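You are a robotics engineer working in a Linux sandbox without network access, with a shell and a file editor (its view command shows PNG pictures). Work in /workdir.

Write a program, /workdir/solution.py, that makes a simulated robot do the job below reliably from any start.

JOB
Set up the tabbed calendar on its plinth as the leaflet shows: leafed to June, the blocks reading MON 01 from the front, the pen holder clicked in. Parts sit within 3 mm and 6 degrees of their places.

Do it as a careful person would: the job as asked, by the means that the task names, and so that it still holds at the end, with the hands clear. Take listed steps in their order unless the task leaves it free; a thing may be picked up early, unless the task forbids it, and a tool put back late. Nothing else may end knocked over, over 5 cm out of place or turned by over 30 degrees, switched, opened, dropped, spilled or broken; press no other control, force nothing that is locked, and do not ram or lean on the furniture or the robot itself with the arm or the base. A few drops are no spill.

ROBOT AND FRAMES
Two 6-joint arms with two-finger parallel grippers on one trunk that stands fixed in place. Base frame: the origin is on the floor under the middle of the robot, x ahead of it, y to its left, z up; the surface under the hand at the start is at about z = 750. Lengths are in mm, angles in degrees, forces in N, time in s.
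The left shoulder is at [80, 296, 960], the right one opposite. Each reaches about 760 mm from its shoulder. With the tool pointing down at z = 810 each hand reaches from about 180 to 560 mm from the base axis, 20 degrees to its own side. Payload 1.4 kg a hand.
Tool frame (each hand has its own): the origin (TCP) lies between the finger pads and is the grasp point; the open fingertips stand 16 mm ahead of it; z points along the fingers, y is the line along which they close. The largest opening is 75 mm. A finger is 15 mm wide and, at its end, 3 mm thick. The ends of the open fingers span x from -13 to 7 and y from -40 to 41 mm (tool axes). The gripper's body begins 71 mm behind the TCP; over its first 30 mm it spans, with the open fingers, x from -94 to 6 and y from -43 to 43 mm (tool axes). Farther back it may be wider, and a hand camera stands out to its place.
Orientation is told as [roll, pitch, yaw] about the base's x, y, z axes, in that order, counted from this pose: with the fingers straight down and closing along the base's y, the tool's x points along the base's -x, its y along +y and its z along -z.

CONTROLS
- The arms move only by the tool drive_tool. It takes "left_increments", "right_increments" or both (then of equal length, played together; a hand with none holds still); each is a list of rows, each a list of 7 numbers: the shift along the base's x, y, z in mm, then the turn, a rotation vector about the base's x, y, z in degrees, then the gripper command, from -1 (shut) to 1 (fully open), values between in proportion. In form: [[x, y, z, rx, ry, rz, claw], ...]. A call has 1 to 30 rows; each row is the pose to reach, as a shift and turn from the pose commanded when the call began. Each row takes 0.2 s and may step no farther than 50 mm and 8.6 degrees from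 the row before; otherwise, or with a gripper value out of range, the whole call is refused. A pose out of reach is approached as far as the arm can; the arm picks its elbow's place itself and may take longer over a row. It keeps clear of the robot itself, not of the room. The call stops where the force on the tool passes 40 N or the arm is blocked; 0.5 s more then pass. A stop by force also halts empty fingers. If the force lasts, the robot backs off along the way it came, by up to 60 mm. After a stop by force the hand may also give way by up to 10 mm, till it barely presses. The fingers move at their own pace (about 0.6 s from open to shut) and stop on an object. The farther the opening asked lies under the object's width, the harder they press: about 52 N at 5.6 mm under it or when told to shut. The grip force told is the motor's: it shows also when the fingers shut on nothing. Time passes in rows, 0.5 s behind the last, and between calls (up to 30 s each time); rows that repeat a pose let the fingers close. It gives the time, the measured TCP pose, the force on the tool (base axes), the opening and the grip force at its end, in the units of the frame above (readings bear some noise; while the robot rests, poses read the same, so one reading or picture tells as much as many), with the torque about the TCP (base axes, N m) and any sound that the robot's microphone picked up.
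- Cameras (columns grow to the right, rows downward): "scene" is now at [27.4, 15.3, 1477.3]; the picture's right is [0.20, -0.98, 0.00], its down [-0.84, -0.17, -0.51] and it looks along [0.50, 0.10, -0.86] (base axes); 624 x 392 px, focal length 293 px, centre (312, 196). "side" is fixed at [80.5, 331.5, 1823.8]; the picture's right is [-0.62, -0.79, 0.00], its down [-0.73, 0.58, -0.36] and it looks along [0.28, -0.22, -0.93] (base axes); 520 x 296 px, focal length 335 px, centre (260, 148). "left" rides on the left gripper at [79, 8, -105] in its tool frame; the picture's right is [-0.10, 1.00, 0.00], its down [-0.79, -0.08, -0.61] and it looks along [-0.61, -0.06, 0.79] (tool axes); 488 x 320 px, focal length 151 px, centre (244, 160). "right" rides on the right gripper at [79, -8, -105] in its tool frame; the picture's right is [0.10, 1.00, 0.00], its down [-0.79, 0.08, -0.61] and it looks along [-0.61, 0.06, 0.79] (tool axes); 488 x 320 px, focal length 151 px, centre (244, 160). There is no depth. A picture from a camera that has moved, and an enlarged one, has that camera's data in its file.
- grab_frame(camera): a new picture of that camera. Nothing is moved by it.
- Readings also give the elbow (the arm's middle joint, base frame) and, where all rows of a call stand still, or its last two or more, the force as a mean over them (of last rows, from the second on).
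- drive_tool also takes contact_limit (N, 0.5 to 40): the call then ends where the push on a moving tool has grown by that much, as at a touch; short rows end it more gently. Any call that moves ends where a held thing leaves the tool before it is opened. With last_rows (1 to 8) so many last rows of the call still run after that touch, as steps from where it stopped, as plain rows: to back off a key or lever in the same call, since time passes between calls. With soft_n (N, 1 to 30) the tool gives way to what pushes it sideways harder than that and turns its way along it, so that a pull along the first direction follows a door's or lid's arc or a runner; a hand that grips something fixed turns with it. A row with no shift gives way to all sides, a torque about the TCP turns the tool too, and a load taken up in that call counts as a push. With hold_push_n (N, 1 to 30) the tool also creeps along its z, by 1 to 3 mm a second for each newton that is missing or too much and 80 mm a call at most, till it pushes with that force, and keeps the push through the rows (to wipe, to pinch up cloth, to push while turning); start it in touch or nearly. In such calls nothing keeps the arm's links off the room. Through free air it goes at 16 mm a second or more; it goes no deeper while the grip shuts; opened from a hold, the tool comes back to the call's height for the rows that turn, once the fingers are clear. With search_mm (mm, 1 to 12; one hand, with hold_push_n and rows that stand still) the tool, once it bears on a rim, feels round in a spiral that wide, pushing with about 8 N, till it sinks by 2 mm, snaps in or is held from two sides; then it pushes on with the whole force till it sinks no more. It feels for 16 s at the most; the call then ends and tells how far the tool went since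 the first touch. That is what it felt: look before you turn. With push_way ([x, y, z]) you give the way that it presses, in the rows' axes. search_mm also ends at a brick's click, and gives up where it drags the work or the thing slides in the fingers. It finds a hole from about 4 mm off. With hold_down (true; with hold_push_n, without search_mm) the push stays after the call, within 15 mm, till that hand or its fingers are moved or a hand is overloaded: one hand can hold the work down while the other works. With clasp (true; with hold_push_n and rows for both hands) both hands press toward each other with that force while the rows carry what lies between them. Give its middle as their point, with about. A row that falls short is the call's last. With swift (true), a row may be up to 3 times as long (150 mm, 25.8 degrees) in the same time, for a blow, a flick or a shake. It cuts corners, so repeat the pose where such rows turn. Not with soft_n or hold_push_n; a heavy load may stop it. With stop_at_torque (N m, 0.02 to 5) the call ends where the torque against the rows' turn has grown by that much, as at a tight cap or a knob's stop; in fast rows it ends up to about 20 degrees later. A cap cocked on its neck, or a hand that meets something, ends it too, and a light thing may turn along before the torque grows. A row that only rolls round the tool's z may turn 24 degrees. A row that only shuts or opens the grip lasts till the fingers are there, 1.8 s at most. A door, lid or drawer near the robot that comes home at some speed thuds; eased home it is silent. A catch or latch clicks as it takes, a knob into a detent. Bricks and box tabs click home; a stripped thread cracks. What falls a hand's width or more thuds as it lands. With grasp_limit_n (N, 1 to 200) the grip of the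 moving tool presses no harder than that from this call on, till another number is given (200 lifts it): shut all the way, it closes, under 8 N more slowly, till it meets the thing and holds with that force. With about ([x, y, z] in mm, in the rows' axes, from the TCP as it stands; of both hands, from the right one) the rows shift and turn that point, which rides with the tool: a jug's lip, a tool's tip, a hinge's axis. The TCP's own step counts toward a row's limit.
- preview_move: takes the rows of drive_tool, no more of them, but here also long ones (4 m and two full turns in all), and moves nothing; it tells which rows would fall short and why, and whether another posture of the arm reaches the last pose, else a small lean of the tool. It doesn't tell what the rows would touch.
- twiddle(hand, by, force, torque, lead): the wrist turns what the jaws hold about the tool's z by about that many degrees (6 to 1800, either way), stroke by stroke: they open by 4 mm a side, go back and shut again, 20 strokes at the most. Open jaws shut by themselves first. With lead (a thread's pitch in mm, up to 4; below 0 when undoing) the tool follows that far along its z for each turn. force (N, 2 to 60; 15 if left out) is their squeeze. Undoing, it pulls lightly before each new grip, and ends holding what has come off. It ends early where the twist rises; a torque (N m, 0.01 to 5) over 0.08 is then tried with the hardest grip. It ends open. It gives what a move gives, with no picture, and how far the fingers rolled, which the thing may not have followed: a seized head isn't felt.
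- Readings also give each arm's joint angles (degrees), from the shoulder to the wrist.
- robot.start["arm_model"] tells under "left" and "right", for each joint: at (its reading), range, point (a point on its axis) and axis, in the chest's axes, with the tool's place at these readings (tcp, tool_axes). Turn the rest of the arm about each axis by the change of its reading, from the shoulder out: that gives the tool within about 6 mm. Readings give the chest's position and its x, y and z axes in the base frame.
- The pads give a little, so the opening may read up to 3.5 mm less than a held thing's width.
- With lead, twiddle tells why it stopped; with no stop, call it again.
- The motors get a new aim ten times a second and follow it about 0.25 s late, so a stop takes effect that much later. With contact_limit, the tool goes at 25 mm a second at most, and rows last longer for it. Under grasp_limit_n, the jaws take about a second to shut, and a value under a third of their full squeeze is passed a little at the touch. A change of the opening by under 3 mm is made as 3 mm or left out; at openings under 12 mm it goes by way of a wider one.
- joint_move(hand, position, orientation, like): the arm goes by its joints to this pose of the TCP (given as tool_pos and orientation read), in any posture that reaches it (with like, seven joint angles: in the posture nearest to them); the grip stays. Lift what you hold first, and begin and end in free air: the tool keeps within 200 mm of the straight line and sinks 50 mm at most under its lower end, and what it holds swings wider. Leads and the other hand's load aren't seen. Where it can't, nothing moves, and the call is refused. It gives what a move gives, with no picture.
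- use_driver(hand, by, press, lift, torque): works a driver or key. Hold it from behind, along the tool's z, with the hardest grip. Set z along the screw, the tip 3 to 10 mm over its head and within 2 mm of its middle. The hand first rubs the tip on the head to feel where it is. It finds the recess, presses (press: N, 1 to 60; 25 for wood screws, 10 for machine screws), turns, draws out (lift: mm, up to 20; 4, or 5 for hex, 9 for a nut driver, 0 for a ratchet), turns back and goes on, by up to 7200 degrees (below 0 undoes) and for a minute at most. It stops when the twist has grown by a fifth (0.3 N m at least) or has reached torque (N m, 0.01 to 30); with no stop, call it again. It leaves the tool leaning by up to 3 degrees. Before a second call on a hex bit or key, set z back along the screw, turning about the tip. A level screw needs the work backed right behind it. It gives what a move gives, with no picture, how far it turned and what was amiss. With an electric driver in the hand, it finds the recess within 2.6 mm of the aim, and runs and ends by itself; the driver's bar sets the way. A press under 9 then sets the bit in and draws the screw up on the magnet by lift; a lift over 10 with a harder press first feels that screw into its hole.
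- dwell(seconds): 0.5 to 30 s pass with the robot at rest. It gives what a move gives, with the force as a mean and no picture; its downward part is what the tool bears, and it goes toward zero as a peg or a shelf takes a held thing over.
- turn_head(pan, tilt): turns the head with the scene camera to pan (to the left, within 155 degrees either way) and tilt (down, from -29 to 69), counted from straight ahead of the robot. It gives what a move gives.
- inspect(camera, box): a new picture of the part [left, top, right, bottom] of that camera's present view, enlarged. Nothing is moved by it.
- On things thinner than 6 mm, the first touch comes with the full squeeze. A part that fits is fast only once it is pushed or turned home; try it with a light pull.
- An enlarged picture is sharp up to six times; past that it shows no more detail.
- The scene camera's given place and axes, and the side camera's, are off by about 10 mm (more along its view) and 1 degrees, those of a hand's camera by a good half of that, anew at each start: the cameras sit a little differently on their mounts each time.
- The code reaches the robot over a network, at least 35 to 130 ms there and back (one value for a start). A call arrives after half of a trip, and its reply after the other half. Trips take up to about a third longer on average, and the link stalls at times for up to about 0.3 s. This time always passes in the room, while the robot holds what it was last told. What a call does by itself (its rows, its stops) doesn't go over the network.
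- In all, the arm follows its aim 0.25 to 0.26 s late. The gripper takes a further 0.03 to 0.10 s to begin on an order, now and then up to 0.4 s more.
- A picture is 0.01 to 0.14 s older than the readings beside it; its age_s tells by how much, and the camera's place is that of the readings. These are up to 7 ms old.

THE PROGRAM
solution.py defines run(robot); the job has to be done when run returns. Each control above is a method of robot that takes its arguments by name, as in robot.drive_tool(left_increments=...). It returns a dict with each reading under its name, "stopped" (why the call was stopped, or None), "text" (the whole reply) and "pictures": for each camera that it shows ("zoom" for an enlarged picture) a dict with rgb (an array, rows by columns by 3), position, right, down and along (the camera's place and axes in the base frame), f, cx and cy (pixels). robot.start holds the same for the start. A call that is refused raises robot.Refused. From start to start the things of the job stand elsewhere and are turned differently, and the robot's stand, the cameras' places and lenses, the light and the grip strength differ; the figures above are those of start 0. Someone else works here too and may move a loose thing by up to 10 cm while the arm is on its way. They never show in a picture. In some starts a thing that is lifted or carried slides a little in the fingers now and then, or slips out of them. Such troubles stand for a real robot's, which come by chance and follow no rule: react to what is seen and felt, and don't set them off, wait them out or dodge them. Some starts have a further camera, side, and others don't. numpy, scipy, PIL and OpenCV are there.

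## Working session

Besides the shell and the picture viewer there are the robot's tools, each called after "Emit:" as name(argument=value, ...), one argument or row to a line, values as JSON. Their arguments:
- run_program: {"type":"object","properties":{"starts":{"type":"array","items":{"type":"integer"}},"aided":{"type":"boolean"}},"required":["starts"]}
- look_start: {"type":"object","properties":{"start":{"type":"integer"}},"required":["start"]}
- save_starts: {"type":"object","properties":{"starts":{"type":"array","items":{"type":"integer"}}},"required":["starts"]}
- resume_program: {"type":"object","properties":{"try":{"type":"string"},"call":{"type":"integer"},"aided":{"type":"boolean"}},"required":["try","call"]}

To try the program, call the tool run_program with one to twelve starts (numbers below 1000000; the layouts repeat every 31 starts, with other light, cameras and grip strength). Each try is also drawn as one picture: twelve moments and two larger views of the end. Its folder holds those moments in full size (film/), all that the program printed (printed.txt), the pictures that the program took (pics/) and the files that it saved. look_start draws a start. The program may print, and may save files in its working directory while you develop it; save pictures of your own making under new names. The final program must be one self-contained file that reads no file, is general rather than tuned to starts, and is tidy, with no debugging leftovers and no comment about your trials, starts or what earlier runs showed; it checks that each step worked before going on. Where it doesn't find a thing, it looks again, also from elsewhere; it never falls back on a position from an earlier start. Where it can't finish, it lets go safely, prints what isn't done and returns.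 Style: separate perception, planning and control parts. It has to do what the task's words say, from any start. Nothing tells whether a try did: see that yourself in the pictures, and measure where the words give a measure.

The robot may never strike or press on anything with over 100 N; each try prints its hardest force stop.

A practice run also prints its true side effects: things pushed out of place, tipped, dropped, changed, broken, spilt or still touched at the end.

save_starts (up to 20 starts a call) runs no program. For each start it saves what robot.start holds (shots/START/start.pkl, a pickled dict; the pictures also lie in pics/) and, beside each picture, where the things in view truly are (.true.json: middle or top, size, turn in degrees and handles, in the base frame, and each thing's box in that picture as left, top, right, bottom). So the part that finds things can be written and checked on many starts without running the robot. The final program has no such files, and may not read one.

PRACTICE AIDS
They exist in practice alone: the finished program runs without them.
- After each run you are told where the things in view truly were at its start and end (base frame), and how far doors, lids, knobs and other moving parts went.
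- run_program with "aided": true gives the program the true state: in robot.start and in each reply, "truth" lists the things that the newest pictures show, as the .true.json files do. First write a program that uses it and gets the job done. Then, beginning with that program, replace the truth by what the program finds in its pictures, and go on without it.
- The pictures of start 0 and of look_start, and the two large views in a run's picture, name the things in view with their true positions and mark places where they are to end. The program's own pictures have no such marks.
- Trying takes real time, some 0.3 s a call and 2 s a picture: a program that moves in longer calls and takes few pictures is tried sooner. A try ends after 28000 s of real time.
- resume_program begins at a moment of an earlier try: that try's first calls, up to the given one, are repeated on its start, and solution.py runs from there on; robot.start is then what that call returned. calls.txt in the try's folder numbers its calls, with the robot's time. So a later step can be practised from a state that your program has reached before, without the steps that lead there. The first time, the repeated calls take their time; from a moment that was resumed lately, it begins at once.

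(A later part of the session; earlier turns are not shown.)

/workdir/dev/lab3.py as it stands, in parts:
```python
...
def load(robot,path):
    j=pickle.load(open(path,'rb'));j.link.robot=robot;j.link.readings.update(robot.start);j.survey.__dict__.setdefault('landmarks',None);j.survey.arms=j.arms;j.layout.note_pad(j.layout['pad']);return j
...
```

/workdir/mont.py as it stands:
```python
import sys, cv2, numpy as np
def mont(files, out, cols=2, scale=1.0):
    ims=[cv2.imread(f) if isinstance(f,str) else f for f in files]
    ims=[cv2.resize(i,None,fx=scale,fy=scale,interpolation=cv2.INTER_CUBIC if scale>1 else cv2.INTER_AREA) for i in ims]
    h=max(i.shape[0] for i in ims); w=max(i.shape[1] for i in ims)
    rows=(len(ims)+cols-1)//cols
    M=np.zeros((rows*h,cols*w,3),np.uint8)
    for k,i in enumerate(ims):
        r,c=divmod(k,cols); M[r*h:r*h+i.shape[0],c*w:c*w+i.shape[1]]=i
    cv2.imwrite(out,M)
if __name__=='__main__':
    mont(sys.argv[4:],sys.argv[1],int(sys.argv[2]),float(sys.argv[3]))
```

```bash
cd /workdir && sed -n 1,140p src/parts.py
```

```text
from vision import *
# ======================================================================
# The parts: their sizes, and edge models of them
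# ======================================================================
PAD_TOP = 755.0
PLINTH_TOP = 773.0

# Plinth frame: origin in the middle of its top, x to its right, y to its back.
PLINTH_LOW, PLINTH_HIGH = np.array([-162.5, -90, -18]), np.array([162.5, 90, 0])
PLINTH_CORNERS = box_corners(PLINTH_LOW, PLINTH_HIGH)
RECESS_DEPTH = 5.0
GROOVES = np.array([[-17.6, -8.1, 0], [-17.6, 72.0, 0]])
GROOVE_SIZE = np.array([268.8, 11.6])
POCKETS = {"weekday": np.array([-79.6, -62.4, 0]), "white": np.array([-22.7, -62.4, 0]),
           "red": np.array([18.3, -62.4, 0])}
HOLE = np.array([134.6, -53.3, 0])

# Block frames: origin in the middle, z up; the weekday block reads MON from -y.
BLOCK_SIZES = {"weekday": np.array([62.0, 30, 30]), "white": np.full(3, 30.0), "red": np.full(3, 30.0)}
BEVELS = {"weekday": 0.9, "white": 0.2, "red": 0.9}

# Calendar frame: origin in the middle of the ring axis, x to the right, y from foot to rings,
# z out of the front page.
HALF_WIDTH, FOOT, PAGE_FOOT = 109.0, -171.4, -138.5
TAB_END, TAB_PITCH, TAB_HEIGHT = 133.0, 21.43, 20.1
EAR_END, EAR_TOP = 128.5, -144.5
FRONT_FACE, BACK_FACE = -1.8, -7.0
HINGE, SPREAD = np.array([0, -8, -4.4]), 27.7
CALENDAR_BOX = ([-TAB_END, FOOT, BACK_FACE], [TAB_END, 7, 5])
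BACK_BOARD_BOX = ([-TAB_END, FOOT - HINGE[1], -8], [TAB_END, 0, 1])
BACK_BOARD = offset(*HINGE) @ pose(rx(SPREAD))
STANDING = offset(*GROOVES[0] - [0, 0.2, RECESS_DEPTH]) @ pose(rx(90 - SPREAD / 2)) @ offset(0, -FOOT, 3)
TENT_CORNERS = np.r_[box_corners(*CALENDAR_BOX), transform(BACK_BOARD, box_corners(*BACK_BOARD_BOX))]
JUNE = 5
TAB_COLOURS = np.array([[48, 98, 175], [118, 68, 160], [52, 142, 92],
                        [205, 168, 42], [215, 105, 52], [178, 48, 55]], float)

# Holder, pen and rack frames: origin in the middle of the underside, z up.
SHAPES = {"plinth": [(PLINTH_LOW, PLINTH_HIGH)], "calendar": [CALENDAR_BOX],
          "riser": [([-80, -140, -45], [80, -25, BACK_FACE - 1])],
          "rack": [([-55, -25, 0], [55, 25, 34])],
          "holder": [([-12, -12, 0], [12, 12, 14]), ([-9, -9, 14], [9, 9, 56])],
          "pen": [([-5, -5, 0], [5, 5, 134])],
          **{name: [(-size / 2, size / 2)] for name, size in BLOCK_SIZES.items()}}

PEG_RADIUS, PEG_LENGTH, BORE_DEPTH = 5.0, 10.0, 40.0
RIM = np.array([8.3, 0, 56])
ROD_SIZES = {"holder": np.array([18.0, 18, 56]), "pen": np.array([10.0, 10, 134])}
PART_SIZES = {**BLOCK_SIZES, **ROD_SIZES}

# Where the loose parts are to end, in the plinth's frame.
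SEATS = {**{name: offset(*pocket + 9.3 * Z) for name, pocket in POCKETS.items()},
         "holder": offset(*HOLE - PEG_LENGTH * Z), "pen": offset(*HOLE + 6 * Z)}

# The holes that the rods stand in: a rod's pose there, how much of it is hidden, and its play.
SOCKETS = {("holder", "rack"): (offset(-28, 0, 24), 10, (1, 1, 0.7, 0.7, 0.7, 0.1)),
           ("holder", "plinth"): (SEATS["holder"], 10, (0.5, 0.5, 0.5, 3, 3, 0.1)),
           ("pen", "rack"): (offset(30, 0, 5), 36, (1, 1, 0.7, 2, 2, 0.1)),
           ("pen", "plinth"): (SEATS["pen"], 50, (0.8, 0.8, 0.5, 3, 3, 0.1))}

# The poses in which the loose parts come to rest on a level top, with their middles over the origin.
STANCES = {"weekday": [offset(z=15), pose(ry(90), 31 * Z)], "white": [offset(z=15)], "red": [offset(z=15)],
           "holder": [pose(ry(94), [-28, 0, 13]), pose(ry(-94), [28, 0, 13]), np.eye(4), pose(ry(180), 56 * Z)],
           "pen": [pose(ry(90), [-67, 0, 5]), pose(ry(-90), [67, 0, 5])]}

PAD_CORNERS = np.array([[-430.0, -160, 0], [430, -160, 0], [430, 160, 0], [-430, 160, 0]])
PAD_THICKNESS = 5.0
PATCHES = {"pad": Patch([0, 0, 0], [860, 320], [-0.135, -0.045, -0.55], [0.06, 0.07, 0.3]),
           "plinth": Patch([0, 0, 0], [325, 180], [0.23, -0.15, -0.7], [0.08, 0.09, 0.35]),
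           "calendar": Patch([0, -155, 0], [218, 33], [-0.35, 0.45, -0.8], [0.14, 0.14, 0.3]),
           "rack": Patch([0, 0, 26], [110, 54], [0.19, -0.34, -0.45], [0.08, 0.1, 0.35]),
           "weekday": Patch([0, 0, 7], [62, 36], [-0.045, 0.06, -1.35], [0.06, 0.06, 0.35]),
           "white": Patch([0, 0, 15], [28, 28], [-0.03, 0.045, 0.25], [0.05, 0.05, 0.14]),
           "red": Patch([0, 0, 8], [32, 32], [0.9, 0, -0.8], [0.25, 0.15, 0.4])}

PAD_TINT = unit([-1, -0.7, -0.9])
WOOD_TINT = unit([1, -1, 0])
BOARD_TINT = unit([-1, -0.2, 1.2])
GOLD_TINT = unit([1, 0.7, 0])


def chroma(colour):
    return unit(colour - np.mean(colour, -1, keepdims=True))


def pad_edges():
    """The pad's outline against the desk; in front, that is its lower edge."""
    edges = Edges(25)
    for k, inward in enumerate((Y, -X, -Y, X)):
        edges.rim(PAD_CORNERS[[k, (k + 1) % 4]] - (k == 0) * PAD_THICKNESS * Z, Z, inward, PAD_TINT)
    return edges


def add_recess(edges, centre, size):
    """The rim of a rectangular recess, and the foot of each wall that can be seen."""
    corners = centre + np.array([[-1, -1, 0], [1, -1, 0], [1, 1, 0], [-1, 1, 0]]) * np.r_[size, 0] / 2
    for k, wall in enumerate((Y, -X, -Y, X)):
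        a, b = corners[k], corners[(k + 1) % 4]
        sunk = 2.2 * wall - 4.7 * Z
        edges.line(a, b, (Z, wall), wall - Z, DARKER, trim=1.5)
        edges.line(a, b, (Z, -wall), wall, DARKER, trim=1.5)
        edges.line(a + sunk, b + sunk, (wall - 0.15 * Z, (size[1 - k % 2] - 2) * Z - 5 * wall), Z, DARKER, trim=2.5)


def plinth_edges(piece):
    edges = Edges(piece).box(PLINTH_LOW, PLINTH_HIGH, WOOD_TINT, crease=DARKER)
    for groove in GROOVES:
        add_recess(edges, groove, GROOVE_SIZE)
    for name, pocket in POCKETS.items():
        add_recess(edges, pocket, BLOCK_SIZES[name][:2] + [3.5, 4.2])
    return edges.add(Edges().ring(-0.8, 5.5, DARKER, count=10), offset(*HOLE))


def page_height(month, y):
    return 1 + (3.7 - 0.42 * month) * y / PAGE_FOOT


def tab_corners(month):
    """The corners of a month's tab (January is 0) while its leaf lies on the front board."""
    side = 1 - 2 * (month % 2)
    low = PAGE_FOOT + month // 2 * TAB_PITCH
    corners = np.array([[HALF_WIDTH, low, 0], [TAB_END, low, 0],
                        [TAB_END, low + TAB_HEIGHT, 0], [HALF_WIDTH, low + TAB_HEIGHT, 0]]) * [side, 1, 1]
    corners[:, 2] = page_height(month, corners[:, 1])
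    return corners


def calendar_edges(first_month=0):
    """The front of the calendar, with the leaves from this month on."""
    edges = Edges(15)
    span = np.array([-X, X]) * HALF_WIDTH
    edges.line(*span + [0, FOOT, FRONT_FACE], (Z, Y), Y, BOARD_TINT)
    edges.line(*span + [0, FOOT, FRONT_FACE], (Z, -Y), Y, BOARD_TINT)
    if first_month == 0:
        edges.rim(span + Z, Z, -Y, LIGHTER)
        edges.rim(span + [0, -74.7, 3.0], Z, Y, LIGHTER)
        edges.rim([[-100, -99.6, 3.7], [-3, -99.6, 3.7]], Z, -Y, LIGHTER)
        edges.rim([[1, -86.0, 3.3], [105, -86.0, 3.3]], Z, -Y, LIGHTER)
    for month in range(first_month, 12):
        corners = tab_corners(month)
```

```bash
cd /workdir && ./tr 096_start96 3 15; ./tr 097_start107 3 14; python3 mont.py /tmp/m.png 2 0.8 runs/096*/dbg_003_trouble_left.jpg runs/096*/dbg_004* runs/095*/dbg_005* runs/095*/dbg_007*
```

```text
3 93.8 l 1 lay_on_riser/open_to [261.5, 491.5, 1011.3] [-3.1, 0.3, -1.8] w 26.1 0.0 F [0.0, -0.6, -1.3] 
4 97.6 l 15 lay_on_riser/go [602.5, 255.7, 904.0] [-10.9, 15.3, 93.5] w 26.1 0.1 F [-3.0, 0.5, -0.5] 
6 99.5 l 3 close_in/glide [598.5, 256.5, 830.4] [-11.4, 15.2, 92.9] w 26.1 0.0 F [0.6, 0.0, 2.0] 
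7 100.2 l 1 settle/settle [596.9, 255.1, 829.1] [-10.9, 14.6, 92.9] w 26.1 0.1 F [-5.9, -0.8, 0.2] 
8 101.0 l 1 settle/settle [599.3, 255.7, 830.6] [-11.6, 14.7, 92.8] w 26.1 0.1 F [-1.0, -0.3, 0.9] 
9 101.8 l 1 settle/settle [595.6, 254.9, 826.6] [-10.9, 14.8, 93.0] w 26.1 0.1 F [3.5, 0.6, 0.2] 
10 102.5 l 1 settle/settle [599.5, 255.1, 831.2] [-11.5, 14.7, 92.8] w 26.1 0.1 F [-7.7, 0.1, -0.3] 
 settled True [-1.7 0. -2.5 -0.6 0.4 -0. ]
11 103.6 l 2 close_in/glide [598.1, 256.2, 809.9] [-10.9, 15.3, 93.1] w 26.1 0.1 F [4.4, 0.1, 0.9] 
 settled True [-0.2 -0.9 1. 0. -0.2 -0.1]
12 104.4 l 1 press/press [596.9, 254.1, 805.8] [-10.6, 15.0, 92.9] w 25.8 0.1 F [-4.5, 0.2, 3.3] 
13 105.5 l 1 lay_on_riser/open_to [598.0, 253.9, 805.8] [-10.9, 15.0, 92.8] w 0.0 45.8 F [-2.1, 0.4, 3.2] 
14 108.1 l 10 lay_on_riser/glide [595.1, 254.1, 897.7] [-9.2, 15.4, 93.4] w 0.0 46.1 F [-3.7, 0.0, -0.9] 
3 165.9 l 1 lay_on_riser/open_to [245.0, 491.7, 1015.3] [2.0, -2.4, 0.5] w 25.8 0.0 F [0.6, 0.3, -0.9] 
4 170.3 l 18 lay_on_riser/go [564.0, 27.2, 913.4] [-22.2, -22.2, 40.2] w 25.8 0.1 F [-8.6, 3.6, -1.1] 
5 171.5 l 3 lay_on_riser/go [546.5, -78.1, 896.6] [-30.7, -18.0, 46.3] w 25.8 0.0 F [-4.0, 3.5, 0.3] 
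7 173.7 l 3 close_in/glide [553.7, -73.2, 833.2] [-30.8, -18.2, 46.5] w 25.8 0.1 F [-4.7, 1.9, 1.1] 
8 174.5 l 1 settle/settle [553.2, -76.4, 831.8] [-31.5, -17.5, 46.2] w 25.8 0.1 F [1.8, -2.6, -0.4] 
9 175.3 l 1 settle/settle [552.6, -75.6, 831.2] [-31.3, -17.8, 46.2] w 25.8 0.0 F [-7.0, 4.2, 1.1] 
 settled True [0.6 0.4 0.2 0.4 -0.1 0.3]
10 176.3 l 2 close_in/glide [552.3, -74.2, 813.4] [-31.3, -18.1, 46.7] w 25.8 0.0 F [-4.2, 4.0, 1.7] 
 settled True [0.8 -1.2 -0. 0.2 0.2 -0.1]
11 177.1 l 1 press/press [552.5, -73.8, 812.5] [-31.0, -18.2, 46.2] w 25.6 0.0 F [-6.6, 3.7, 3.2] 
12 178.1 l 1 lay_on_riser/open_to [552.2, -74.9, 810.3] [-30.9, -18.2, 46.0] w 0.0 41.5 F [-0.6, 0.6, 1.8] 
13 180.8 l 10 lay_on_riser/glide [553.9, -76.2, 912.5] [-31.6, -18.2, 46.5] w 0.0 42.1 F [-8.3, 6.6, -2.4] 
```

View /tmp/m.png

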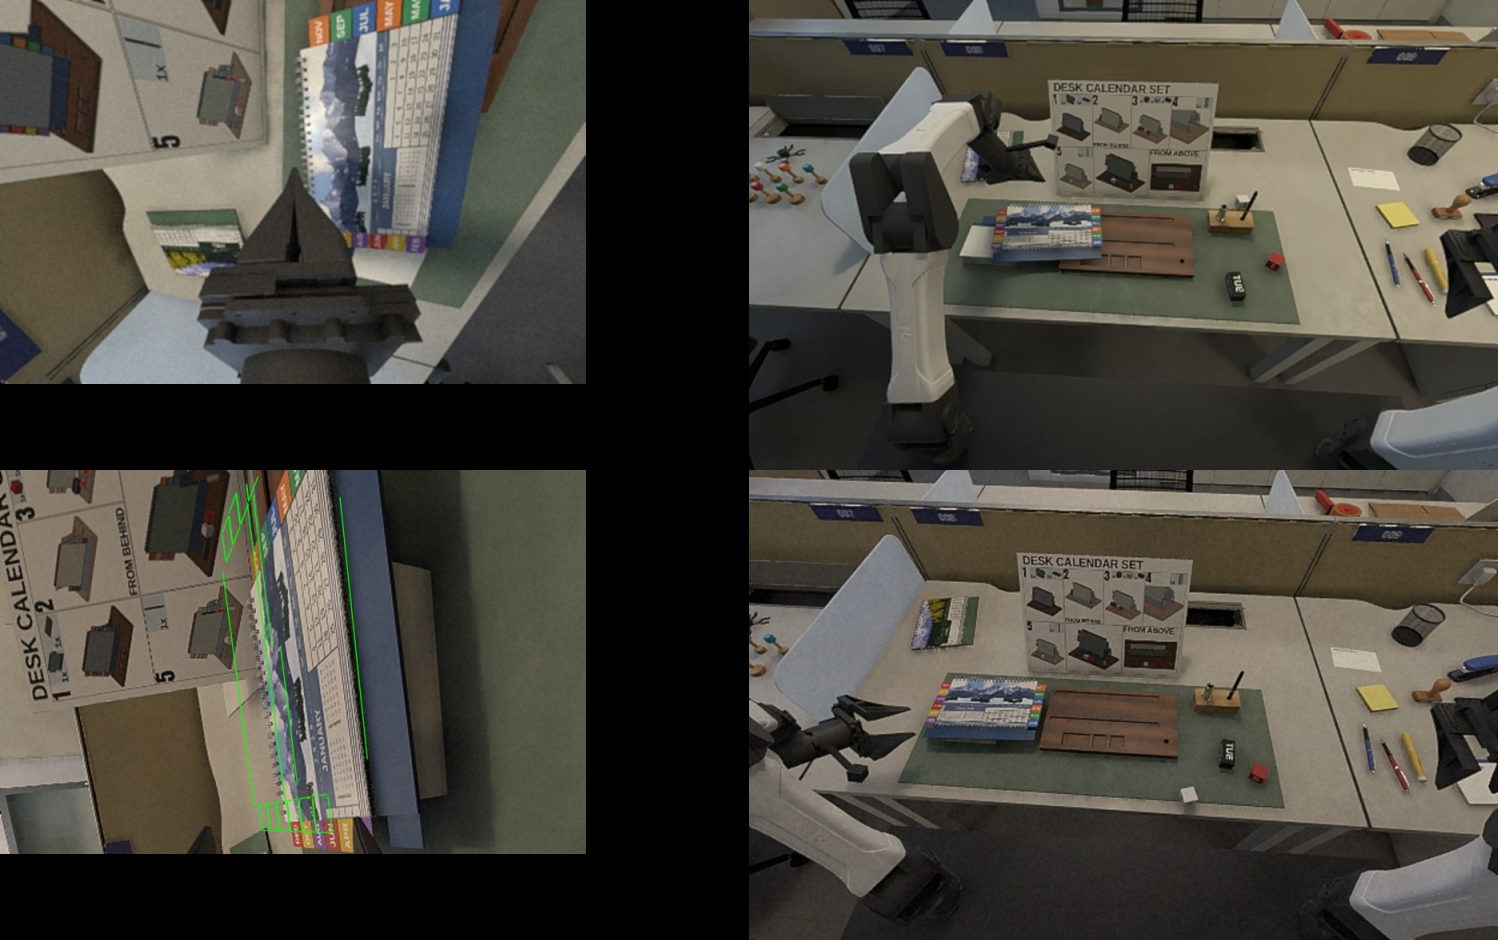

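```bash
cd /workdir && cat > /tmp/a.py <<'EOF'
from lab3 import *
for p in ['093_start104/state_75','093_start96/state_75']: print(p,pickle.load(open(f'/workdir/runs/{p}.pkl','rb')).link.readings['clock'])
EOF
./py /tmp/a.py; grep -E '^ *75' runs/093_start104/calls.txt runs/093_start96/calls.txt | cut -c1-120; cat src/arms.py
```

```text
093_start104/state_75 90.5
093_start96/state_75 90.9
runs/093_start104/calls.txt:75 90.8 s inspect
runs/093_start96/calls.txt:75 91.1 s inspect
from parts import *
# ======================================================================
# Control: kinematics, and a hand that makes up for friction and offsets
# ======================================================================
ROW_MM, ROW_DEGREES = 44.0, 7.6
FULL_OPENING = 75.0
FINE = (0.7, 0.7, 1.0, 1.0, 1.0, 0.7)


class Chain:
    """The kinematics of one arm."""

    MOVING = [0, 1, 3, 4, 5, 6]
    STRAIGHT_ELBOW = 26.0

    def __init__(self, model, chest):
        self.rest = np.array(model["at"])[self.MOVING]
        self.low, self.high = np.array(model["range"])[self.MOVING].T
        self.points = transform(chest, np.array(model["point"])[self.MOVING])
        self.axes = unit(np.array(model["axis"])[self.MOVING] @ chest[:3, :3].T)
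        self.tool = chest @ pose(nearest_rotation(np.array(model["tool_axes"]).T), model["tcp"])
        self.skews = np.cross(np.eye(3), self.axes[:, None])
        self.squares = self.skews @ self.skews

    def links(self, joints):
        """The tool's pose, and a point on each joint's axis with that axis."""
        angles = np.radians(joints - self.rest)[:, None, None]
        turns = np.eye(3) + np.sin(angles) * self.skews + (1 - np.cos(angles)) * self.squares
        rotation, shift, points, axes = np.eye(3), np.zeros(3), np.zeros((6, 3)), np.zeros((6, 3))
        for k in range(6):
            points[k], axes[k] = rotation @ self.points[k] + shift, rotation @ self.axes[k]
            rotation = rotation @ turns[k]
            shift = points[k] - rotation @ self.points[k]
        return pose(rotation, shift) @ self.tool, points, axes

    def forward(self, joints):
        return self.links(joints)[0]

    def jacobian(self, joints, point):
        """How a point that rides on the tool shifts and turns for a degree of each joint."""
        _, points, axes = self.links(joints)
        return np.r_[np.radians(np.cross(axes, point - points)).T, axes.T]

    def solve(self, goal, seed):
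        """The joint angles nearest to this pose, and by how many mm they miss it."""
        joints = np.array(seed, float)
        for _ in range(30):
            tool, points, axes = self.links(joints)
            miss = difference(goal, tool) * [1, 1, 1, 3, 3, 3]
            if length(miss) < 0.02:
                break
            slope = np.r_[np.radians(np.cross(axes, tool[:3, 3] - points)).T, 3 * axes.T]
            step = np.linalg.solve(slope.T @ slope + 0.02 * np.eye(6), slope.T @ miss)
            moved = np.clip(joints + step * min(1, 25 / np.abs(step).max()), self.low, self.high)
            if length(moved - joints) < 0.002:
                break
            joints = moved
        return joints, length(miss)

    def room(self, joints):
        """Degrees to the nearest end of a joint's range, or to an elbow too straight to be steered well."""
        return float(min(*(joints - self.low), *(self.high - joints), joints[2] - self.STRAIGHT_ELBOW))

    def within_range(self, joints, spare):
        low = np.where(np.arange(6) == 2, self.STRAIGHT_ELBOW, self.low)
        return np.clip(joints, low + spare, self.high - spare)

    def telling_part(self, joints, change):
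        """A change of the joints without the part that hardly moves the tool."""
        slope = self.jacobian(joints, place_of(self.forward(joints))) * np.repeat([1, 4], 3)[:, None]
        return np.linalg.solve(slope.T @ slope + 2 * np.eye(6), slope.T @ slope @ change)


class Link:
    """The robot, its newest readings, and all that it has heard."""

    def __init__(self, robot):
        self.robot = robot
        self.readings, self.sounds = dict(robot.start), ""

    def call(self, control, **arguments):
        reply = getattr(self.robot, control)(**arguments)
        self.readings.update(reply)
        self.sounds += str(reply.get("heard", ""))
        return reply

    def picture(self, camera, box=None):
        if box is None:
            return self.call("grab_frame", camera=camera)["pictures"][camera]
        return self.call("inspect", camera=camera, box=[int(edge) for edge in box])["pictures"]["zoom"]


class Hand:
    """One arm. Poses are true ones: the motors' readings corrected by the offsets learnt so far."""

    DEAD_BAND = np.array([0.33, 0.75, 0.6, 0.45, 0.45, 0.55])
    RIPPLE = np.array([0.07, 0.15, 0.15, 0.14, 0.14, 0.15])
    STIFFNESS = np.array([80.0, 80, 80, 10, 10, 10])
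    POSE_NOISE = np.array([1.5, 1.5, 1.5, 0.3, 0.3, 0.3])
    OFFSET_DOUBT = np.array([1.2, 0.7, 0.8, 3.5, 2.5, 3.5, 18, 14, 8])

    def __init__(self, link, name):
        self.link, self.name = link, name
        readings = link.readings
        chest = pose(nearest_rotation(np.array(readings["chest axes"]).T), readings["chest position"])
        self.chain = Chain(readings["arm_model"][name], chest)
        self.aim = self.motor_pose()
        self.claw = float(np.clip(2 * self.opening / FULL_OPENING - 1, -1, 1))
        self.leads = np.array([-self.DEAD_BAND, self.DEAD_BAND])
        self.forget_offsets()
        self.halted = None

    def forget_offsets(self):
        self.offsets, self.offset_spread = np.zeros(9), np.diag(self.OFFSET_DOUBT ** 2)

    def reading(self, key):
        return np.array(self.link.readings[f"{self.name}_{key}"], float)

    @property
    def opening(self):
        return float(self.reading("gripper_width"))

    def motor_pose(self):
        rotation = Rotation.from_euler("xyz", self.reading("orientation"), degrees=True).as_matrix()
        return pose(rotation @ TOOL_DOWN, self.reading("tool_pos"))

    @property
    def joints(self):
        return self.chain.solve(self.motor_pose(), self.reading("joint angles")[Chain.MOVING])[0]

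    def pose_at(self, joints):
        return shifted(self.chain.forward(joints + self.offsets[:6]), self.offsets[6:])

    @property
    def pose(self):
        return self.pose_at(self.joints)

    def joints_for(self, goal, seed=None):
        """The motor angles for a true pose, or None if it is out of reach."""
        goal = shifted(goal, -self.offsets[6:])
        for start in (seed, self.chain.rest):
            if start is not None:
                joints, miss = self.chain.solve(goal, start)
                if miss < 0.5:
                    return joints - self.offsets[:6]
        return None

    def room_at(self, goal):
        joints = self.joints_for(goal)
        return -90.0 if joints is None else self.chain.room(joints)

    def offset_slope(self, joints, point):
        return np.c_[self.chain.jacobian(joints, point - self.offsets[6:]), np.eye(6, 3)]

    def spread_at(self, joints, point):
        """The covariance of the pose of a point that rides on the tool."""
        slope = self.offset_slope(joints, point)
        return slope @ self.offset_spread @ slope.T + np.diag(np.square(self.POSE_NOISE))

    def doubt_at(self, point):
        """How far off a thing at this point may seem to the hand: three shifts and three turns."""
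        return np.sqrt(np.diag(self.spread_at(self.joints, point))) + np.repeat([2.5, 0.7], 3)

    def learn_offsets(self, seen, known):
        """Corrects the offsets from the pose at which a part with a known pose was seen."""
        joints, tool = self.joints, self.pose
        slope = self.offset_slope(joints, place_of(tool))
        gain = self.offset_spread @ slope.T @ np.linalg.inv(self.spread_at(joints, place_of(tool)))
        self.offsets += gain @ difference(known @ inverse(seen) @ tool, tool)
        self.offset_spread -= gain @ slope @ self.offset_spread

    def send(self, aims, **options):
        """Drives the motors through these poses. Tells whether the last one was commanded."""
        rows, self.halted = [], None
        for aim in aims:
            before = rows[-1] if rows else self.aim
            step = difference(aim, before)
            count = int(max(length(step[:3]) / 49, length(step[3:]) / 8.4)) + 1
            rows += [nudged(before, step * (k + 1) / count) for k in range(count)]
        for first in range(0, len(rows), 18):
            part = rows[first:first + 18]
            increments = [[*map(float, difference(row, self.aim)), self.claw] for row in part]
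            reply = self.link.call("drive_tool", **{f"{self.name}_increments": increments}, **options)
            self.halted = reply["stopped"] or next((key for key in reply if "out of reach" in key), None)
            self.aim = self.motor_pose() if self.halted else part[-1]
            if self.halted and not reply["stopped"]:
                self.stay()
            if self.halted:
                return False
        return True

    def stay(self):
        """Makes the measured pose the commanded one, which is not known once a row has fallen short."""
        with contextlib.suppress(self.link.robot.Refused):
            self.link.call("joint_move", hand=self.name, position=self.reading("tool_pos").tolist(),
                           orientation=self.reading("orientation").tolist(), like=self.reading("joint angles").tolist())

    def follow(self, path, learn=True, **options):
        """Takes the joints along a path, each commanded ahead by the lead that its friction needs."""
        at, aims = self.joints, []
        for joints in path:
            way = np.clip((joints - at) / 0.08, -1, 1)
            lead = self.leads.mean(0) + way * (self.leads[1] - self.leads[0]) / 2
            aims.append(self.chain.forward(np.clip(joints + lead, self.chain.low + 0.3, self.chain.high - 0.3)))
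            at = joints
        done = self.send(aims, **options)
        if done and learn:
            miss = np.clip(self.chain.telling_part(at, at - self.joints) * np.abs(way), -4, 4)
            own = np.clip(miss, -0.3, 0.3)
            self.leads += miss - own + 0.2 * own
            self.leads[(way > 0).astype(int), np.arange(6)] += 0.35 * own
            half = np.clip((self.leads[1] - self.leads[0]) / 2, 0.5 * self.DEAD_BAND, 1.8 * self.DEAD_BAND)
            self.leads = self.leads.mean(0) + [-half, half]
        return done

    def path_through(self, poses, pace=1.0):
        """Joint angles along straight lines through these poses, or None if one is out of reach."""
        path, before = [self.joints], self.pose
        for goal in poses:
            step = difference(goal, before)
            count = int(max(length(step[:3]) / ROW_MM, length(step[3:]) / ROW_DEGREES) / pace) + 1
            for k in range(count):
                path.append(self.joints_for(nudged(before, step * (k + 1) / count), path[-1]))
                if path[-1] is None:
                    return None
            before = goal
        return path[1:]

    def path_over(self, stops, pace=1.0):
        """Joint angles along straight lines in joint space, eased at the ends of each."""
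        path = [self.joints]
        for end in stops:
            start = path[-1]
            knots = [self.chain.forward(joints) for joints in np.linspace(start, end, 9)]
            steps = np.array([difference(b, a) for a, b in zip(knots, knots[1:])])
            rows = 8 * max(np.linalg.norm(steps[:, :3], axis=1).max() / ROW_MM,
                           np.linalg.norm(steps[:, 3:], axis=1).max() / ROW_DEGREES) / pace
            speeds = np.r_[0.5, np.ones(int(rows)), 0.5]
            path += [start + (end - start) * share for share in np.cumsum(speeds) / speeds.sum()]
        return path[1:]

    def glide(self, *poses, pace=1.0, **options):
        path = self.path_through(poses, pace)
        return path is not None and self.follow(path, **options)

    def swing(self, goal, pace=1.0, **options):
        end = self.joints_for(goal, self.joints)
        return end is not None and self.follow(self.path_over([end], pace), **options)

    def settle(self, goal, point=None, within=FINE, tries=7):
        """Brings a point of the tool frame to its place, moving only the joints that help.

        within gives the error to put up with: three shifts and three turns, in the base axes.
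        """
        carried = offset(*(FINGERTIP if point is None else point))
        weights = 1 / np.array(within, float)
        for attempt in range(tries + 1):
            joints = self.joints
            at = self.pose_at(joints) @ carried
            miss = difference(goal @ carried, at) * weights
            if np.abs(miss).max() < 1 or attempt == tries:
                break
            if np.abs(miss).max() > 8:
                moved = self.glide(goal, pace=0.4)
            else:
                slope = self.chain.jacobian(joints, place_of(at) - self.offsets[6:]) * weights[:, None]
                moved = self.follow([joints + self.steadiest_step(slope, miss)])
            if not moved:
                return False
        return bool(np.abs(miss).max() < 2)

    def steadiest_step(self, slope, miss):
        """The joint step that leaves the least error, given that each joint moved adds its ripple."""
        ripple = (slope ** 2).sum(0) * self.RIPPLE ** 2
        options = []
        for used in list(itertools.product((0.0, 1.0), repeat=6))[1:]:
            part = slope * used
            step = np.linalg.solve(part.T @ part + 0.01 * np.eye(6), part.T @ miss)
            options.append((length(miss - part @ step) ** 2 + ripple @ used, step))
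        return min(options, key=lambda option: option[0])[1]

    def lean(self, shift, rows=1):
        """Commands the hand that much farther, so that it presses on what it touches."""
        return self.send([shifted(self.aim, np.multiply(shift, (k + 1) / rows)) for k in range(rows)])

    def creep(self, goal, way, reach):
        """Takes the fingertips along way, through this pose and without overshooting, as far as reach. Gives how far they came."""
        def short(frame):
            return reach - way @ transform(frame, FINGERTIP)

        self.glide(shifted(goal, (short(goal) - 2.5) * way), pace=0.1, learn=False)
        for _ in range(8):
            if short(self.pose) < 0.3 or not self.lean(min(0.7 * short(self.pose), 1.5) * way):
                break
        return reach - short(self.pose)

    def press(self, goal, force, rows=1):
        """Takes each joint past a pose by as much as it gives under this force (N) on the TCP."""
        joints = self.joints_for(goal, self.joints)
        if joints is None:
            return False
        slope = self.chain.jacobian(joints, place_of(self.chain.forward(joints)))[:3]
        give = np.degrees(np.degrees(slope.T @ force) / 1000 / self.STIFFNESS)
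        return self.follow(np.linspace(self.joints, joints + give, rows + 1)[1:], learn=False)

    def relax(self):
        """Commands the hand to where it is, so that it does not spring away when it lets go."""
        self.leads = np.array([-self.DEAD_BAND, self.DEAD_BAND])
        return self.send([self.motor_pose()])

    def open_to(self, opening, **options):
        self.claw = float(np.clip(2 * opening / FULL_OPENING - 1, -1, 1))
        return self.send([self.aim], **options)
```

```bash
cd /workdir && cat src/cell.py src/survey.py
```

```text
from plans import *
# ======================================================================
# Control: the robot at its desk
# ======================================================================


class Trouble(Exception):
    """A step did not work."""


def need(condition, what):
    if not condition:
        raise Trouble(what)


class Arm(Pilot):
    """A hand with its camera and its planner."""

    def __init__(self, link, name, room):
        hand = Hand(link, name)
        super().__init__(hand, HandCamera(hand), room)
        self.name, self.side = name, 1 if name == "left" else -1
        self.rest = pose(TOOL_DOWN, [250, self.side * 490, 1010])
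        self.calibrated, self.width = False, 0.0

    def park(self):
        """Takes the hand out of the head's view; what it carries keeps its tilt."""
        if len(self.load):
            ways = itertools.product((0, 30, -30, 60, -60), (400, 340, 460), self.side * np.array([420, 340, 260]), (1020, 980))
            return self.go(self.best(pose(rz(yaw) @ self.hand.pose[:3, :3], place) for yaw, *place in ways), pace=0.6)
        return self.parked or self.go(self.rest)

    @property
    def parked(self):
        return length(difference(self.rest, self.hand.pose)) < 25

    def sight(self, model, guess, least, slack=0.0, hidden=()):
        """As Camera.sight, for a part that may have moved by slack (mm)."""
        doubt = self.hand.doubt_at(place_of(guess)) + slack * np.array([1, 1, 0.3, 0.1, 0.1, 0.4])
        return self.camera.sight(model, guess, doubt, least, hidden)

    def close_in(self, grip, before, within=1.0):
        """Comes to rest exactly on the pose before a grip, then goes straight on to the grip."""
        hand = self.hand
        need(hand.glide(before, pace=0.6), f"the {self.name} hand was held up")
        hand.settle(before, within=np.multiply(within, FINE), tries=4)
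        need(hand.glide(grip, pace=0.3), f"the {self.name} hand was held up")
        hand.settle(grip, within=np.multiply(1.5 * within, FINE), tries=2)

    def holds(self, width, leeway=2.5):
        return abs(self.hand.opening - width) < leeway

    def carry(self, balls):
        self.load, self.width = balls, self.hand.opening

    @property
    def carries(self):
        """Whether what the hand took is still between its fingers."""
        return len(self.load) > 0 and self.holds(self.width)

    def back_off(self):
        """Frees a hand that carries nothing from whatever it touches."""
        hand = self.hand
        if not self.carries and not self.parked:
            self.let_go(hand.opening + 14 if hand.claw == -1 and hand.opening > 1.5 else hand.opening)
        self.load = self.load if self.carries else self.load[:0]

    def put_down(self, spots):
        """Lets go of the load just over the spot where it can be brought lowest."""
        for height, spot in itertools.product(range(10, 260, 10), spots):
            goal = pose(self.hand.pose, spot + height * Z)
            if self.merit([goal], spare=1, gap=1) > 0 and self.go(goal, pace=0.5):
                return self.let_go(self.hand.opening + 25)

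    def let_go(self, opening, back=50.0):
        self.hand.relax()
        self.hand.open_to(opening)
        self.load = self.load[:0]
        self.hand.glide(self.hand.pose @ offset(z=-back), pace=0.5)

    def telling_pose(self, target):
        """Of some free poses that show the target, the one that tells most about the joints' offsets."""
        options = []
        for _ in range(60):
            yaw, pitch, roll = self.chance.uniform([-15, 10, -85], [85, 55, 85]) * [-self.side, -1, 1]
            goal = self.camera.aimed(rz(yaw) @ ry(pitch) @ rz(roll) @ TOOL_DOWN, target, self.chance.uniform(260, 320))
            if self.merit([goal], spare=14, gap=55) >= 1:
                spread = self.hand.spread_at(self.hand.joints_for(goal), place_of(goal))
                travel = np.abs(self.hand.joints_for(goal) - self.hand.joints).max()
                options.append((np.linalg.slogdet(spread)[1] - travel / 250, goal))
        return max(options, key=lambda option: option[0])[1] if options else None

    def calibrate(self, plinth, hidden=()):
        """Learns the camera's mount and the joints' offsets by looking at the plinth from several sides."""
        self.hand.forget_offsets()
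        measured, looks = self.camera.measure_mount(), 0
        for _ in range(10):
            goal = self.telling_pose(place_of(plinth))
            if goal is not None and self.go(goal):
                measured = measured or self.camera.measure_mount()
                seen = self.sight(EDGES["plinth"], plinth, 0.65, hidden=hidden)
                if measured and seen is not None:
                    self.hand.learn_offsets(seen, plinth)
                    looks += 1
            if looks == 5:
                break
        need(looks >= 3, f"the {self.name} hand could not see the plinth")
from cell import *
# ======================================================================
# Perception: finding the things on the desk
# ======================================================================
HEAD_TURNS = ((4, 56), (22, 52), (-14, 52))
DESK_REGION = box_corners([-490, -215, 0], [590, 295, 0])
TOPS = {"rack": PAD_TOP + 34, "plinth": PLINTH_TOP - 1, "pad": PAD_TOP}
STANDING_HEIGHTS = {"plinth": PLINTH_TOP, "calendar": 795.0, "rack": PAD_TOP, **dict.fromkeys(BLOCK_SIZES, PAD_TOP + 15)}


def desk_white(view):
    """The colour of the bare desk, which is the lightest large thing in view."""
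    points = Patch.GRID[::2, ::2] + PAD_TOP * Z
    colours = view.colours(points)[view.shows(view.project(points))]
    low, high = np.percentile(colours.sum(1), (80, 96))
    return np.median(colours[(colours.sum(1) >= low) & (colours.sum(1) <= high)], 0)


def pad_white(view, pad):
    """The same colour, reckoned from that of the pad; None if too little of the pad shows."""
    points = transform(pad, [[x, y, 0] for x in range(-410, 420, 20) for y in range(-140, 150, 20)])
    logs = np.log(view.colours(points)[view.shows(view.project(points))] + 1)
    if len(logs) < 20:
        return None
    commonest = logs[(cdist(logs, logs) < 0.15).sum(1).argmax()]
    red, blue, brightness = PATCHES["pad"].tone
    return np.exp(commonest - [red, 0, blue] + (red + blue) / 3 - brightness)


class Survey:
    """Keeps the layout up to date from what the cameras show."""

    def __init__(self, head, arms, layout):
        self.head, self.arms, self.layout = head, arms, layout
        self.earlier, self.landmarks, self.front, self.tabs, self.month = {}, None, None, None, 0

    # ---- the desk as a whole ----

    def level_head(self, seen, height):
        """Corrects the head's pose from a thing that lies level at this height. Gives that thing's pose."""
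        level = turned_about(seen, turn(np.degrees(np.cross(seen[:3, 2], Z))), place_of(self.head.pose))
        level = slid_along_sight(level, self.head.pose, height - level[2, 3])
        self.head.pose = level @ inverse(seen) @ self.head.pose
        return level

    def find_desk(self):
        """Turns the head till it shows the desk pad and the plinth. Tells whether it does."""
        for pan, tilt in HEAD_TURNS:
            if self.find_pad(self.head.turn(pan, tilt)) and self.find("plinth", self.head):
                self.level_on_plinth()
                return True
        return False

    def find_pad(self, view):
        """Levels the head's pose on the desk pad. Tells whether that was found."""
        spots = (spot @ pose(rz(180 * (spot[0, 1] < 0))) for spot in PATCHES["pad"].spots(view, PAD_TOP, desk_white(view), 2))
        for spot, reach in itertools.product(spots, (50, 110)):
            for guess in sweep_poses(view, PAD_EDGES, spot, reach, range(-16, 17, 4))[:2]:
                fit = locate(view, PAD_EDGES, guess, (15, 15, 15, 1.2, 1.2, 1.5), 0.75)
                pad = self.head.sight(PAD_EDGES, fit.frame, (5, 5, 5, 1, 1, 1), 0.75) if fit.support > 0.8 else None
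                if pad is not None:
                    self.layout.note_pad(self.level_head(pad, PAD_TOP))
                    return True
        return False

    def level_on_plinth(self):
        """Corrects the head's pose once more: the plinth's many edges tell more than the pad's outline."""
        seen = self.head.sight(EDGES["plinth"], self.layout["plinth"], (6, 6, 6, 0.7, 0.7, 2), 0.65)
        if seen is not None and tilt_of(seen) < 1:
            self.layout.note("plinth", self.level_head(seen, PLINTH_TOP))

    def blockers(self, name, camera, point=None, besides=None):
        """The corners of the things that may hide one at this point, or anywhere on the desk, from a camera."""
        bases = {self.layout.bases.get(name), "riser" if name == "calendar" else None}
        others = {"calendar", "riser", "rack", *SEATS} - {name, besides} - bases
        eye = place_of(camera.pose)
        loads = [transform(arm.hand.pose, arm.load[:, :3]) for arm in self.arms if arm.carries and camera is not arm.camera]
        return [corners for corners in self.layout.corners(*others) + loads if point is None or name in ("plinth", "rack")
                or length(corners.mean(0) - eye) < length(point - eye)]

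    def view_of(self, camera, name, model, guess, doubt):
        return camera.look_for(model, guess, doubt, self.blockers(name, camera, place_of(guess)))

    def on_desk(self, points):
        local = transform(inverse(self.layout["pad"]), points)[..., :2]
        return ((local > DESK_REGION[0, :2] + 25) & (local < DESK_REGION[-1, :2] - 25)).all(-1)

    def desk_view(self, camera):
        return camera.look(transform(self.layout["pad"], DESK_REGION), 0)

    def resting_at(self, view, pixel, name, stance):
        """The pose of a loose part in this stance whose middle shows at this pixel."""
        height = transform(stance, EDGES[name].middle)[2]
        for base, top in TOPS.items():
            foot = offset(*view.on_level(pixel, top + height) - height * Z)
            if base in ("pad", self.layout.base_under(foot)):
                return foot @ stance

    def spots(self, camera, name):
        """Poses near which a thing may be, going by its colour."""
        patch, view = PATCHES[name], self.desk_view(camera)
        for corners in self.blockers(name, camera) + self.layout.corners("leaflet"):
            view.hide(corners, 0)
        white = pad_white(view, self.layout["pad"])
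        for spot in () if white is None else patch.spots(view, STANDING_HEIGHTS[name], white, 4, self.on_desk):
            pixel = view.project(transform(spot, -patch.middle))
            yield self.resting_at(view, pixel, name, STANCES[name][0]) if name in BLOCK_SIZES else spot

    def remember_desk(self, name):
        """Keeps a view of the desk from before a loose part is first taken."""
        if name not in self.earlier:
            self.earlier[name] = self.desk_view(self.head)
            for corners in self.layout.corners(name):
                self.earlier[name].hide(corners, 0)

    def changes(self, name):
        """Poses near which a loose part may be, going by what has changed since then."""
        view = self.desk_view(self.head)
        frames = [self.resting_at(view, pixel, name, STANCES[name][0]) for pixel in changed_places(view, self.earlier[name])]
        return [frame for frame in frames if self.on_desk(transform(frame, EDGES[name].middle))][:4]

    def candidates(self, camera, name, guess, doubt, rough):
        """A view of where a loose part may be, and the poses to try: near a rough guess, the best ones of each stance."""
        size, count = PART_SIZES[name].max(), 20 if name in ROD_SIZES else 10
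        view = self.view_of(camera, name, EDGES[name], guess, doubt + rough * size / 4)
        if not rough:
            return view, [guess]
        pixel, reach = view.project(transform(guess, EDGES[name].middle)), 11 + size / 6
        starts = [self.resting_at(view, pixel, name, stance) for stance in STANCES[name]]
        yaws = np.arange(0, 90 if np.ptp(PART_SIZES[name]) == 0 else 180, 7.5)
        return view, [sweep_poses(view, model, frame, reach / 3, (-3, 0, 3))[0] for start in starts for model in LOOSE_EDGES[name]
                      for frame in sweep_poses(view, model, start, reach, yaws, count)[:2]]

    # ---- one thing near a guess ----

    def sight_large(self, camera, name, guess, rough):
        """The pose of the plinth, the lying calendar or the rack, or None. A rough guess is a spot of its colour."""
        doubt = camera.doubt_at(place_of(guess)) + [5, 5, 0, 0, 0, 3]
        guesses = [guess @ pose(rz(way)) @ offset(*-PATCHES[name].middle) for way in (0, 180)] if rough else [guess]
        for guess in sorted(guesses, key=lambda each: -each[:3, 0] @ self.layout["pad"][:3, 0]):
            view = self.view_of(camera, name, EDGES[name], guess, doubt + 6 * rough)
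            guess = sweep_poses(view, EDGES[name], guess, 25, range(-12, 13, 3))[0] if rough else guess
            fit = locate(view, EDGES[name], guess, doubt, 0.55)
            if fit.support > 0.5 and fit.weakest > 0.3 and fit.count > 16:
                return fit.frame if name == "calendar" else levelled(fit.frame, STANDING_HEIGHTS[name])
        return None

    def sight_block(self, camera, name, guess, rough=False):
        """A block's pose, or None. One that fits badly as it was thought to lie may lean on something."""
        doubt = camera.doubt_at(place_of(guess)) + [2, 2, 0.3, 3, 3, 4]
        floor = PLINTH_TOP + 1.5 if self.layout.base_under(guess) == "plinth" else 0
        view, guesses = self.candidates(camera, name, guess, doubt, rough)
        best, most = None, 0.0
        for leaning in (False, True):
            for each in guesses if most < 0.9 else ():
                fit, reading = locate_block(view, name, each, doubt + leaning * np.array([0, 0, 1, 5, 5, 1]), floor)
                worth = fit.support + reading / 3 - 0.1 * leaning
                if worth > most and fit.count > 12 and fit.support > (0.55 if reading > CLEAR_READING else 0.7 + 0.1 * rough):
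                    best, most = fit.frame, worth
        return best

    def sight_base(self, camera, base):
        """The pose of the rack or the plinth as this camera sees it, or None."""
        guess = self.layout[base]
        model = FINE_PLINTH_EDGES if base == "plinth" else EDGES[base]
        return camera.sight(model, guess, camera.doubt_at(place_of(guess)), 0.5, self.blockers(base, camera))

    def sight_socketed(self, camera, name, base, frame):
        """The pose of the holder or the pen in the rack or on the plinth, which has this pose; or None."""
        place, sunk, play = SOCKETS[name, base]
        guess = frame @ place
        return camera.sight(EDGES[name].above(guess, guess[2, 3] + sunk), guess, play, 0.5)

    def sight_rod(self, camera, name, guess, rough=False):
        """The pose of the holder or the pen where it is in no hole, or None."""
        doubt = 2 * camera.doubt_at(place_of(guess)) + [2, 2, 0, 1, 1, 3]
        view, guesses = self.candidates(camera, name, guess, doubt, rough)
        fit = max((locate(view, *LOOSE_EDGES[name], each, doubt) for each in guesses), key=lambda each: each.count * each.support ** 2)
        return fit.frame if fit.count > 16 and fit.support > 0.45 + 0.15 * rough else None

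    # ---- one thing, wherever it is ----

    def guesses(self, camera, name):
        """Poses at which to look for a thing, each with whether it is a rough one."""
        if name in self.layout.poses and (name not in ROD_SIZES or name in self.layout.bases and not self.layout.socket_of(name)):
            yield self.layout[name], False
        if name in self.earlier and camera is self.head:
            yield from ((guess, True) for guess in self.changes(name))
        if name in PATCHES:
            yield from ((guess, True) for guess in self.spots(camera, name))

    def find(self, name, camera):
        """Looks for a thing where it was, then all over the desk. Tells whether it was found."""
        if name == "calendar" and self.landmarks is not None:
            return self.find_by_print(camera)
        if name in ROD_SIZES and self.find_socketed(name, camera):
            return True
        sight = self.sight_block if name in BLOCK_SIZES else self.sight_rod if name in ROD_SIZES else self.sight_large
        for guess, rough in self.guesses(camera, name):
            frame = sight(camera, name, guess, rough)
            if frame is not None:
                near_by = camera is not self.head and name in BLOCK_SIZES and self.layout.base_under(frame) == "plinth"
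                self.layout.note(name, self.seated_pose(camera, name, frame) if near_by else frame)
                return True
        return False

    def seated_pose(self, camera, name, frame):
        """A block's pose on the plinth, freed of the errors of the hand that saw it."""
        seen = self.sight_base(camera, "plinth")
        if seen is None:
            return frame
        seated = slid_along_sight(frame, camera.pose, SEATS[name][2, 3] - (inverse(seen) @ frame)[2, 3])
        return self.layout["plinth"] @ inverse(seen) @ seated

    def find_socketed(self, name, camera):
        for base in sorted(("rack", "plinth"), key=lambda each: each != self.layout.bases.get(name, "rack")):
            if camera is self.head:
                seen = self.layout[base] if self.find(base, camera) else None
            else:
                seen = self.sight_base(camera, base) if base in self.layout.poses else None
            frame = None if seen is None else self.sight_socketed(camera, name, base, seen)
            if frame is not None:
                self.layout.note(name, self.layout[base] @ inverse(seen) @ frame)
                return True
        return False

    def sight_part(self, camera, name):
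        """A small part's pose as a hand sees it from near by, or None."""
        base = self.layout.socket_of(name)
        if base is None:
            return (self.sight_block if name in BLOCK_SIZES else self.sight_rod)(camera, name, self.layout[name])
        seen = self.sight_base(camera, base)
        if seen is not None and (name, base) == ("holder", "plinth"):
            return seen @ self.layout.on_plinth(name)
        return None if seen is None else self.sight_socketed(camera, name, base, seen)

    def sight_plinth_past(self, camera, name, held, guess, doubt):
        """The plinth's pose as a hand sees it past the part that it holds in this pose, or None."""
        model, besides = (PLINTH_WITH_HOLDER, "holder") if name == "pen" else (FINE_PLINTH_EDGES, None)
        hidden = [transform(held, box_corners(*SHAPES[name][-1])), *self.blockers("plinth", camera, besides=besides)]
        return camera.sight(model, guess, doubt, 0.5, hidden, fewest=9)

    # ---- the calendar ----

    def learn_print(self):
        """Takes down the print of the calendar on its riser, by which it is then known from any side."""
        view = self.head.look(transform(self.layout["calendar"], box_corners(*CALENDAR_BOX)), 12)
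        frame = locate(view, EDGES["calendar"], self.layout["calendar"], (4, 4, 2, 1, 1, 2), 0.55).frame
        self.front = printed_calendar(view, frame, 0)
        self.tabs, self.landmarks = self.front.prints[:12], Landmarks(view, frame, CALENDAR_BOX)
        self.layout.note("riser", frame)

    def find_by_print(self, camera):
        """Looks all over the desk for the calendar, lying or standing. Tells whether it was found."""
        guesses = [self.layout["calendar"]] * ("calendar" in self.layout.bases)
        for guess in self.landmarks.poses_in(self.desk_view(camera)) + guesses:
            frame = camera.sight(self.front, guess, (8, 8, 8, 3, 3, 3), 0.5)
            if frame is not None:
                self.layout.note("calendar", frame)
                return True
        return False

    def watch_calendar(self, camera, calendar):
        """The pose of the carried calendar in the plinth's frame as a hand sees the two, or None; and its spread."""
        plinth = self.layout["plinth"]
        view = camera.look(np.r_[transform(plinth, PLINTH_CORNERS), transform(calendar, TENT_CORNERS)], 14)
        front = locate(view, self.front, calendar, (8, 8, 8, 2, 2, 2), 0.6)
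        spread = spread_of(view, front.frame)
        view.hide(transform(front.frame, TENT_CORNERS))
        base = locate(view, EDGES["plinth"], plinth, camera.doubt_at(place_of(plinth)))
        return (inverse(base.frame) @ front.frame if front.support > 0.5 and base.support > 0.55 else None), spread

    def inspect_calendar(self):
        """Measures the standing calendar and its plinth, and reads the month off the first tab in front.

        Tells whether both were seen.
        """
        plinth, calendar = self.layout["plinth"], self.layout["calendar"]
        view = self.head.look(np.r_[transform(plinth, PLINTH_CORNERS), transform(calendar, TENT_CORNERS)], 10)
        model = calendar_edges(JUNE)
        model.prints = self.tabs[JUNE:]
        front = locate(view, model, calendar, (6, 6, 2, 2, 2, 3)).frame
        in_front = [month for month in range(12) if tab_shows(view, self.tabs, front, month)]
        if len(in_front) <= 3:
            return False
        if in_front[0] != self.month:
            self.month, self.front = in_front[0], printed_calendar(view, front, in_front[0])
        for corners in [transform(front, TENT_CORNERS), *self.layout.corners(*SEATS)]:
            view.hide(corners)
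        base = locate(view, EDGES["plinth"], plinth, (5, 5, 0.3, 0.1, 0.1, 2))
        if base.support > 0.5:
            self.layout.note("plinth", levelled(base.frame, PLINTH_TOP))
            if in_grooves(inverse(self.layout["plinth"]) @ front):
                front = slid_along_sight(front, self.head.pose, PLINTH_TOP - RECESS_DEPTH - transform(front, [0, FOOT, -3])[2])
            self.layout.note("calendar", front)
        return base.support > 0.5
```

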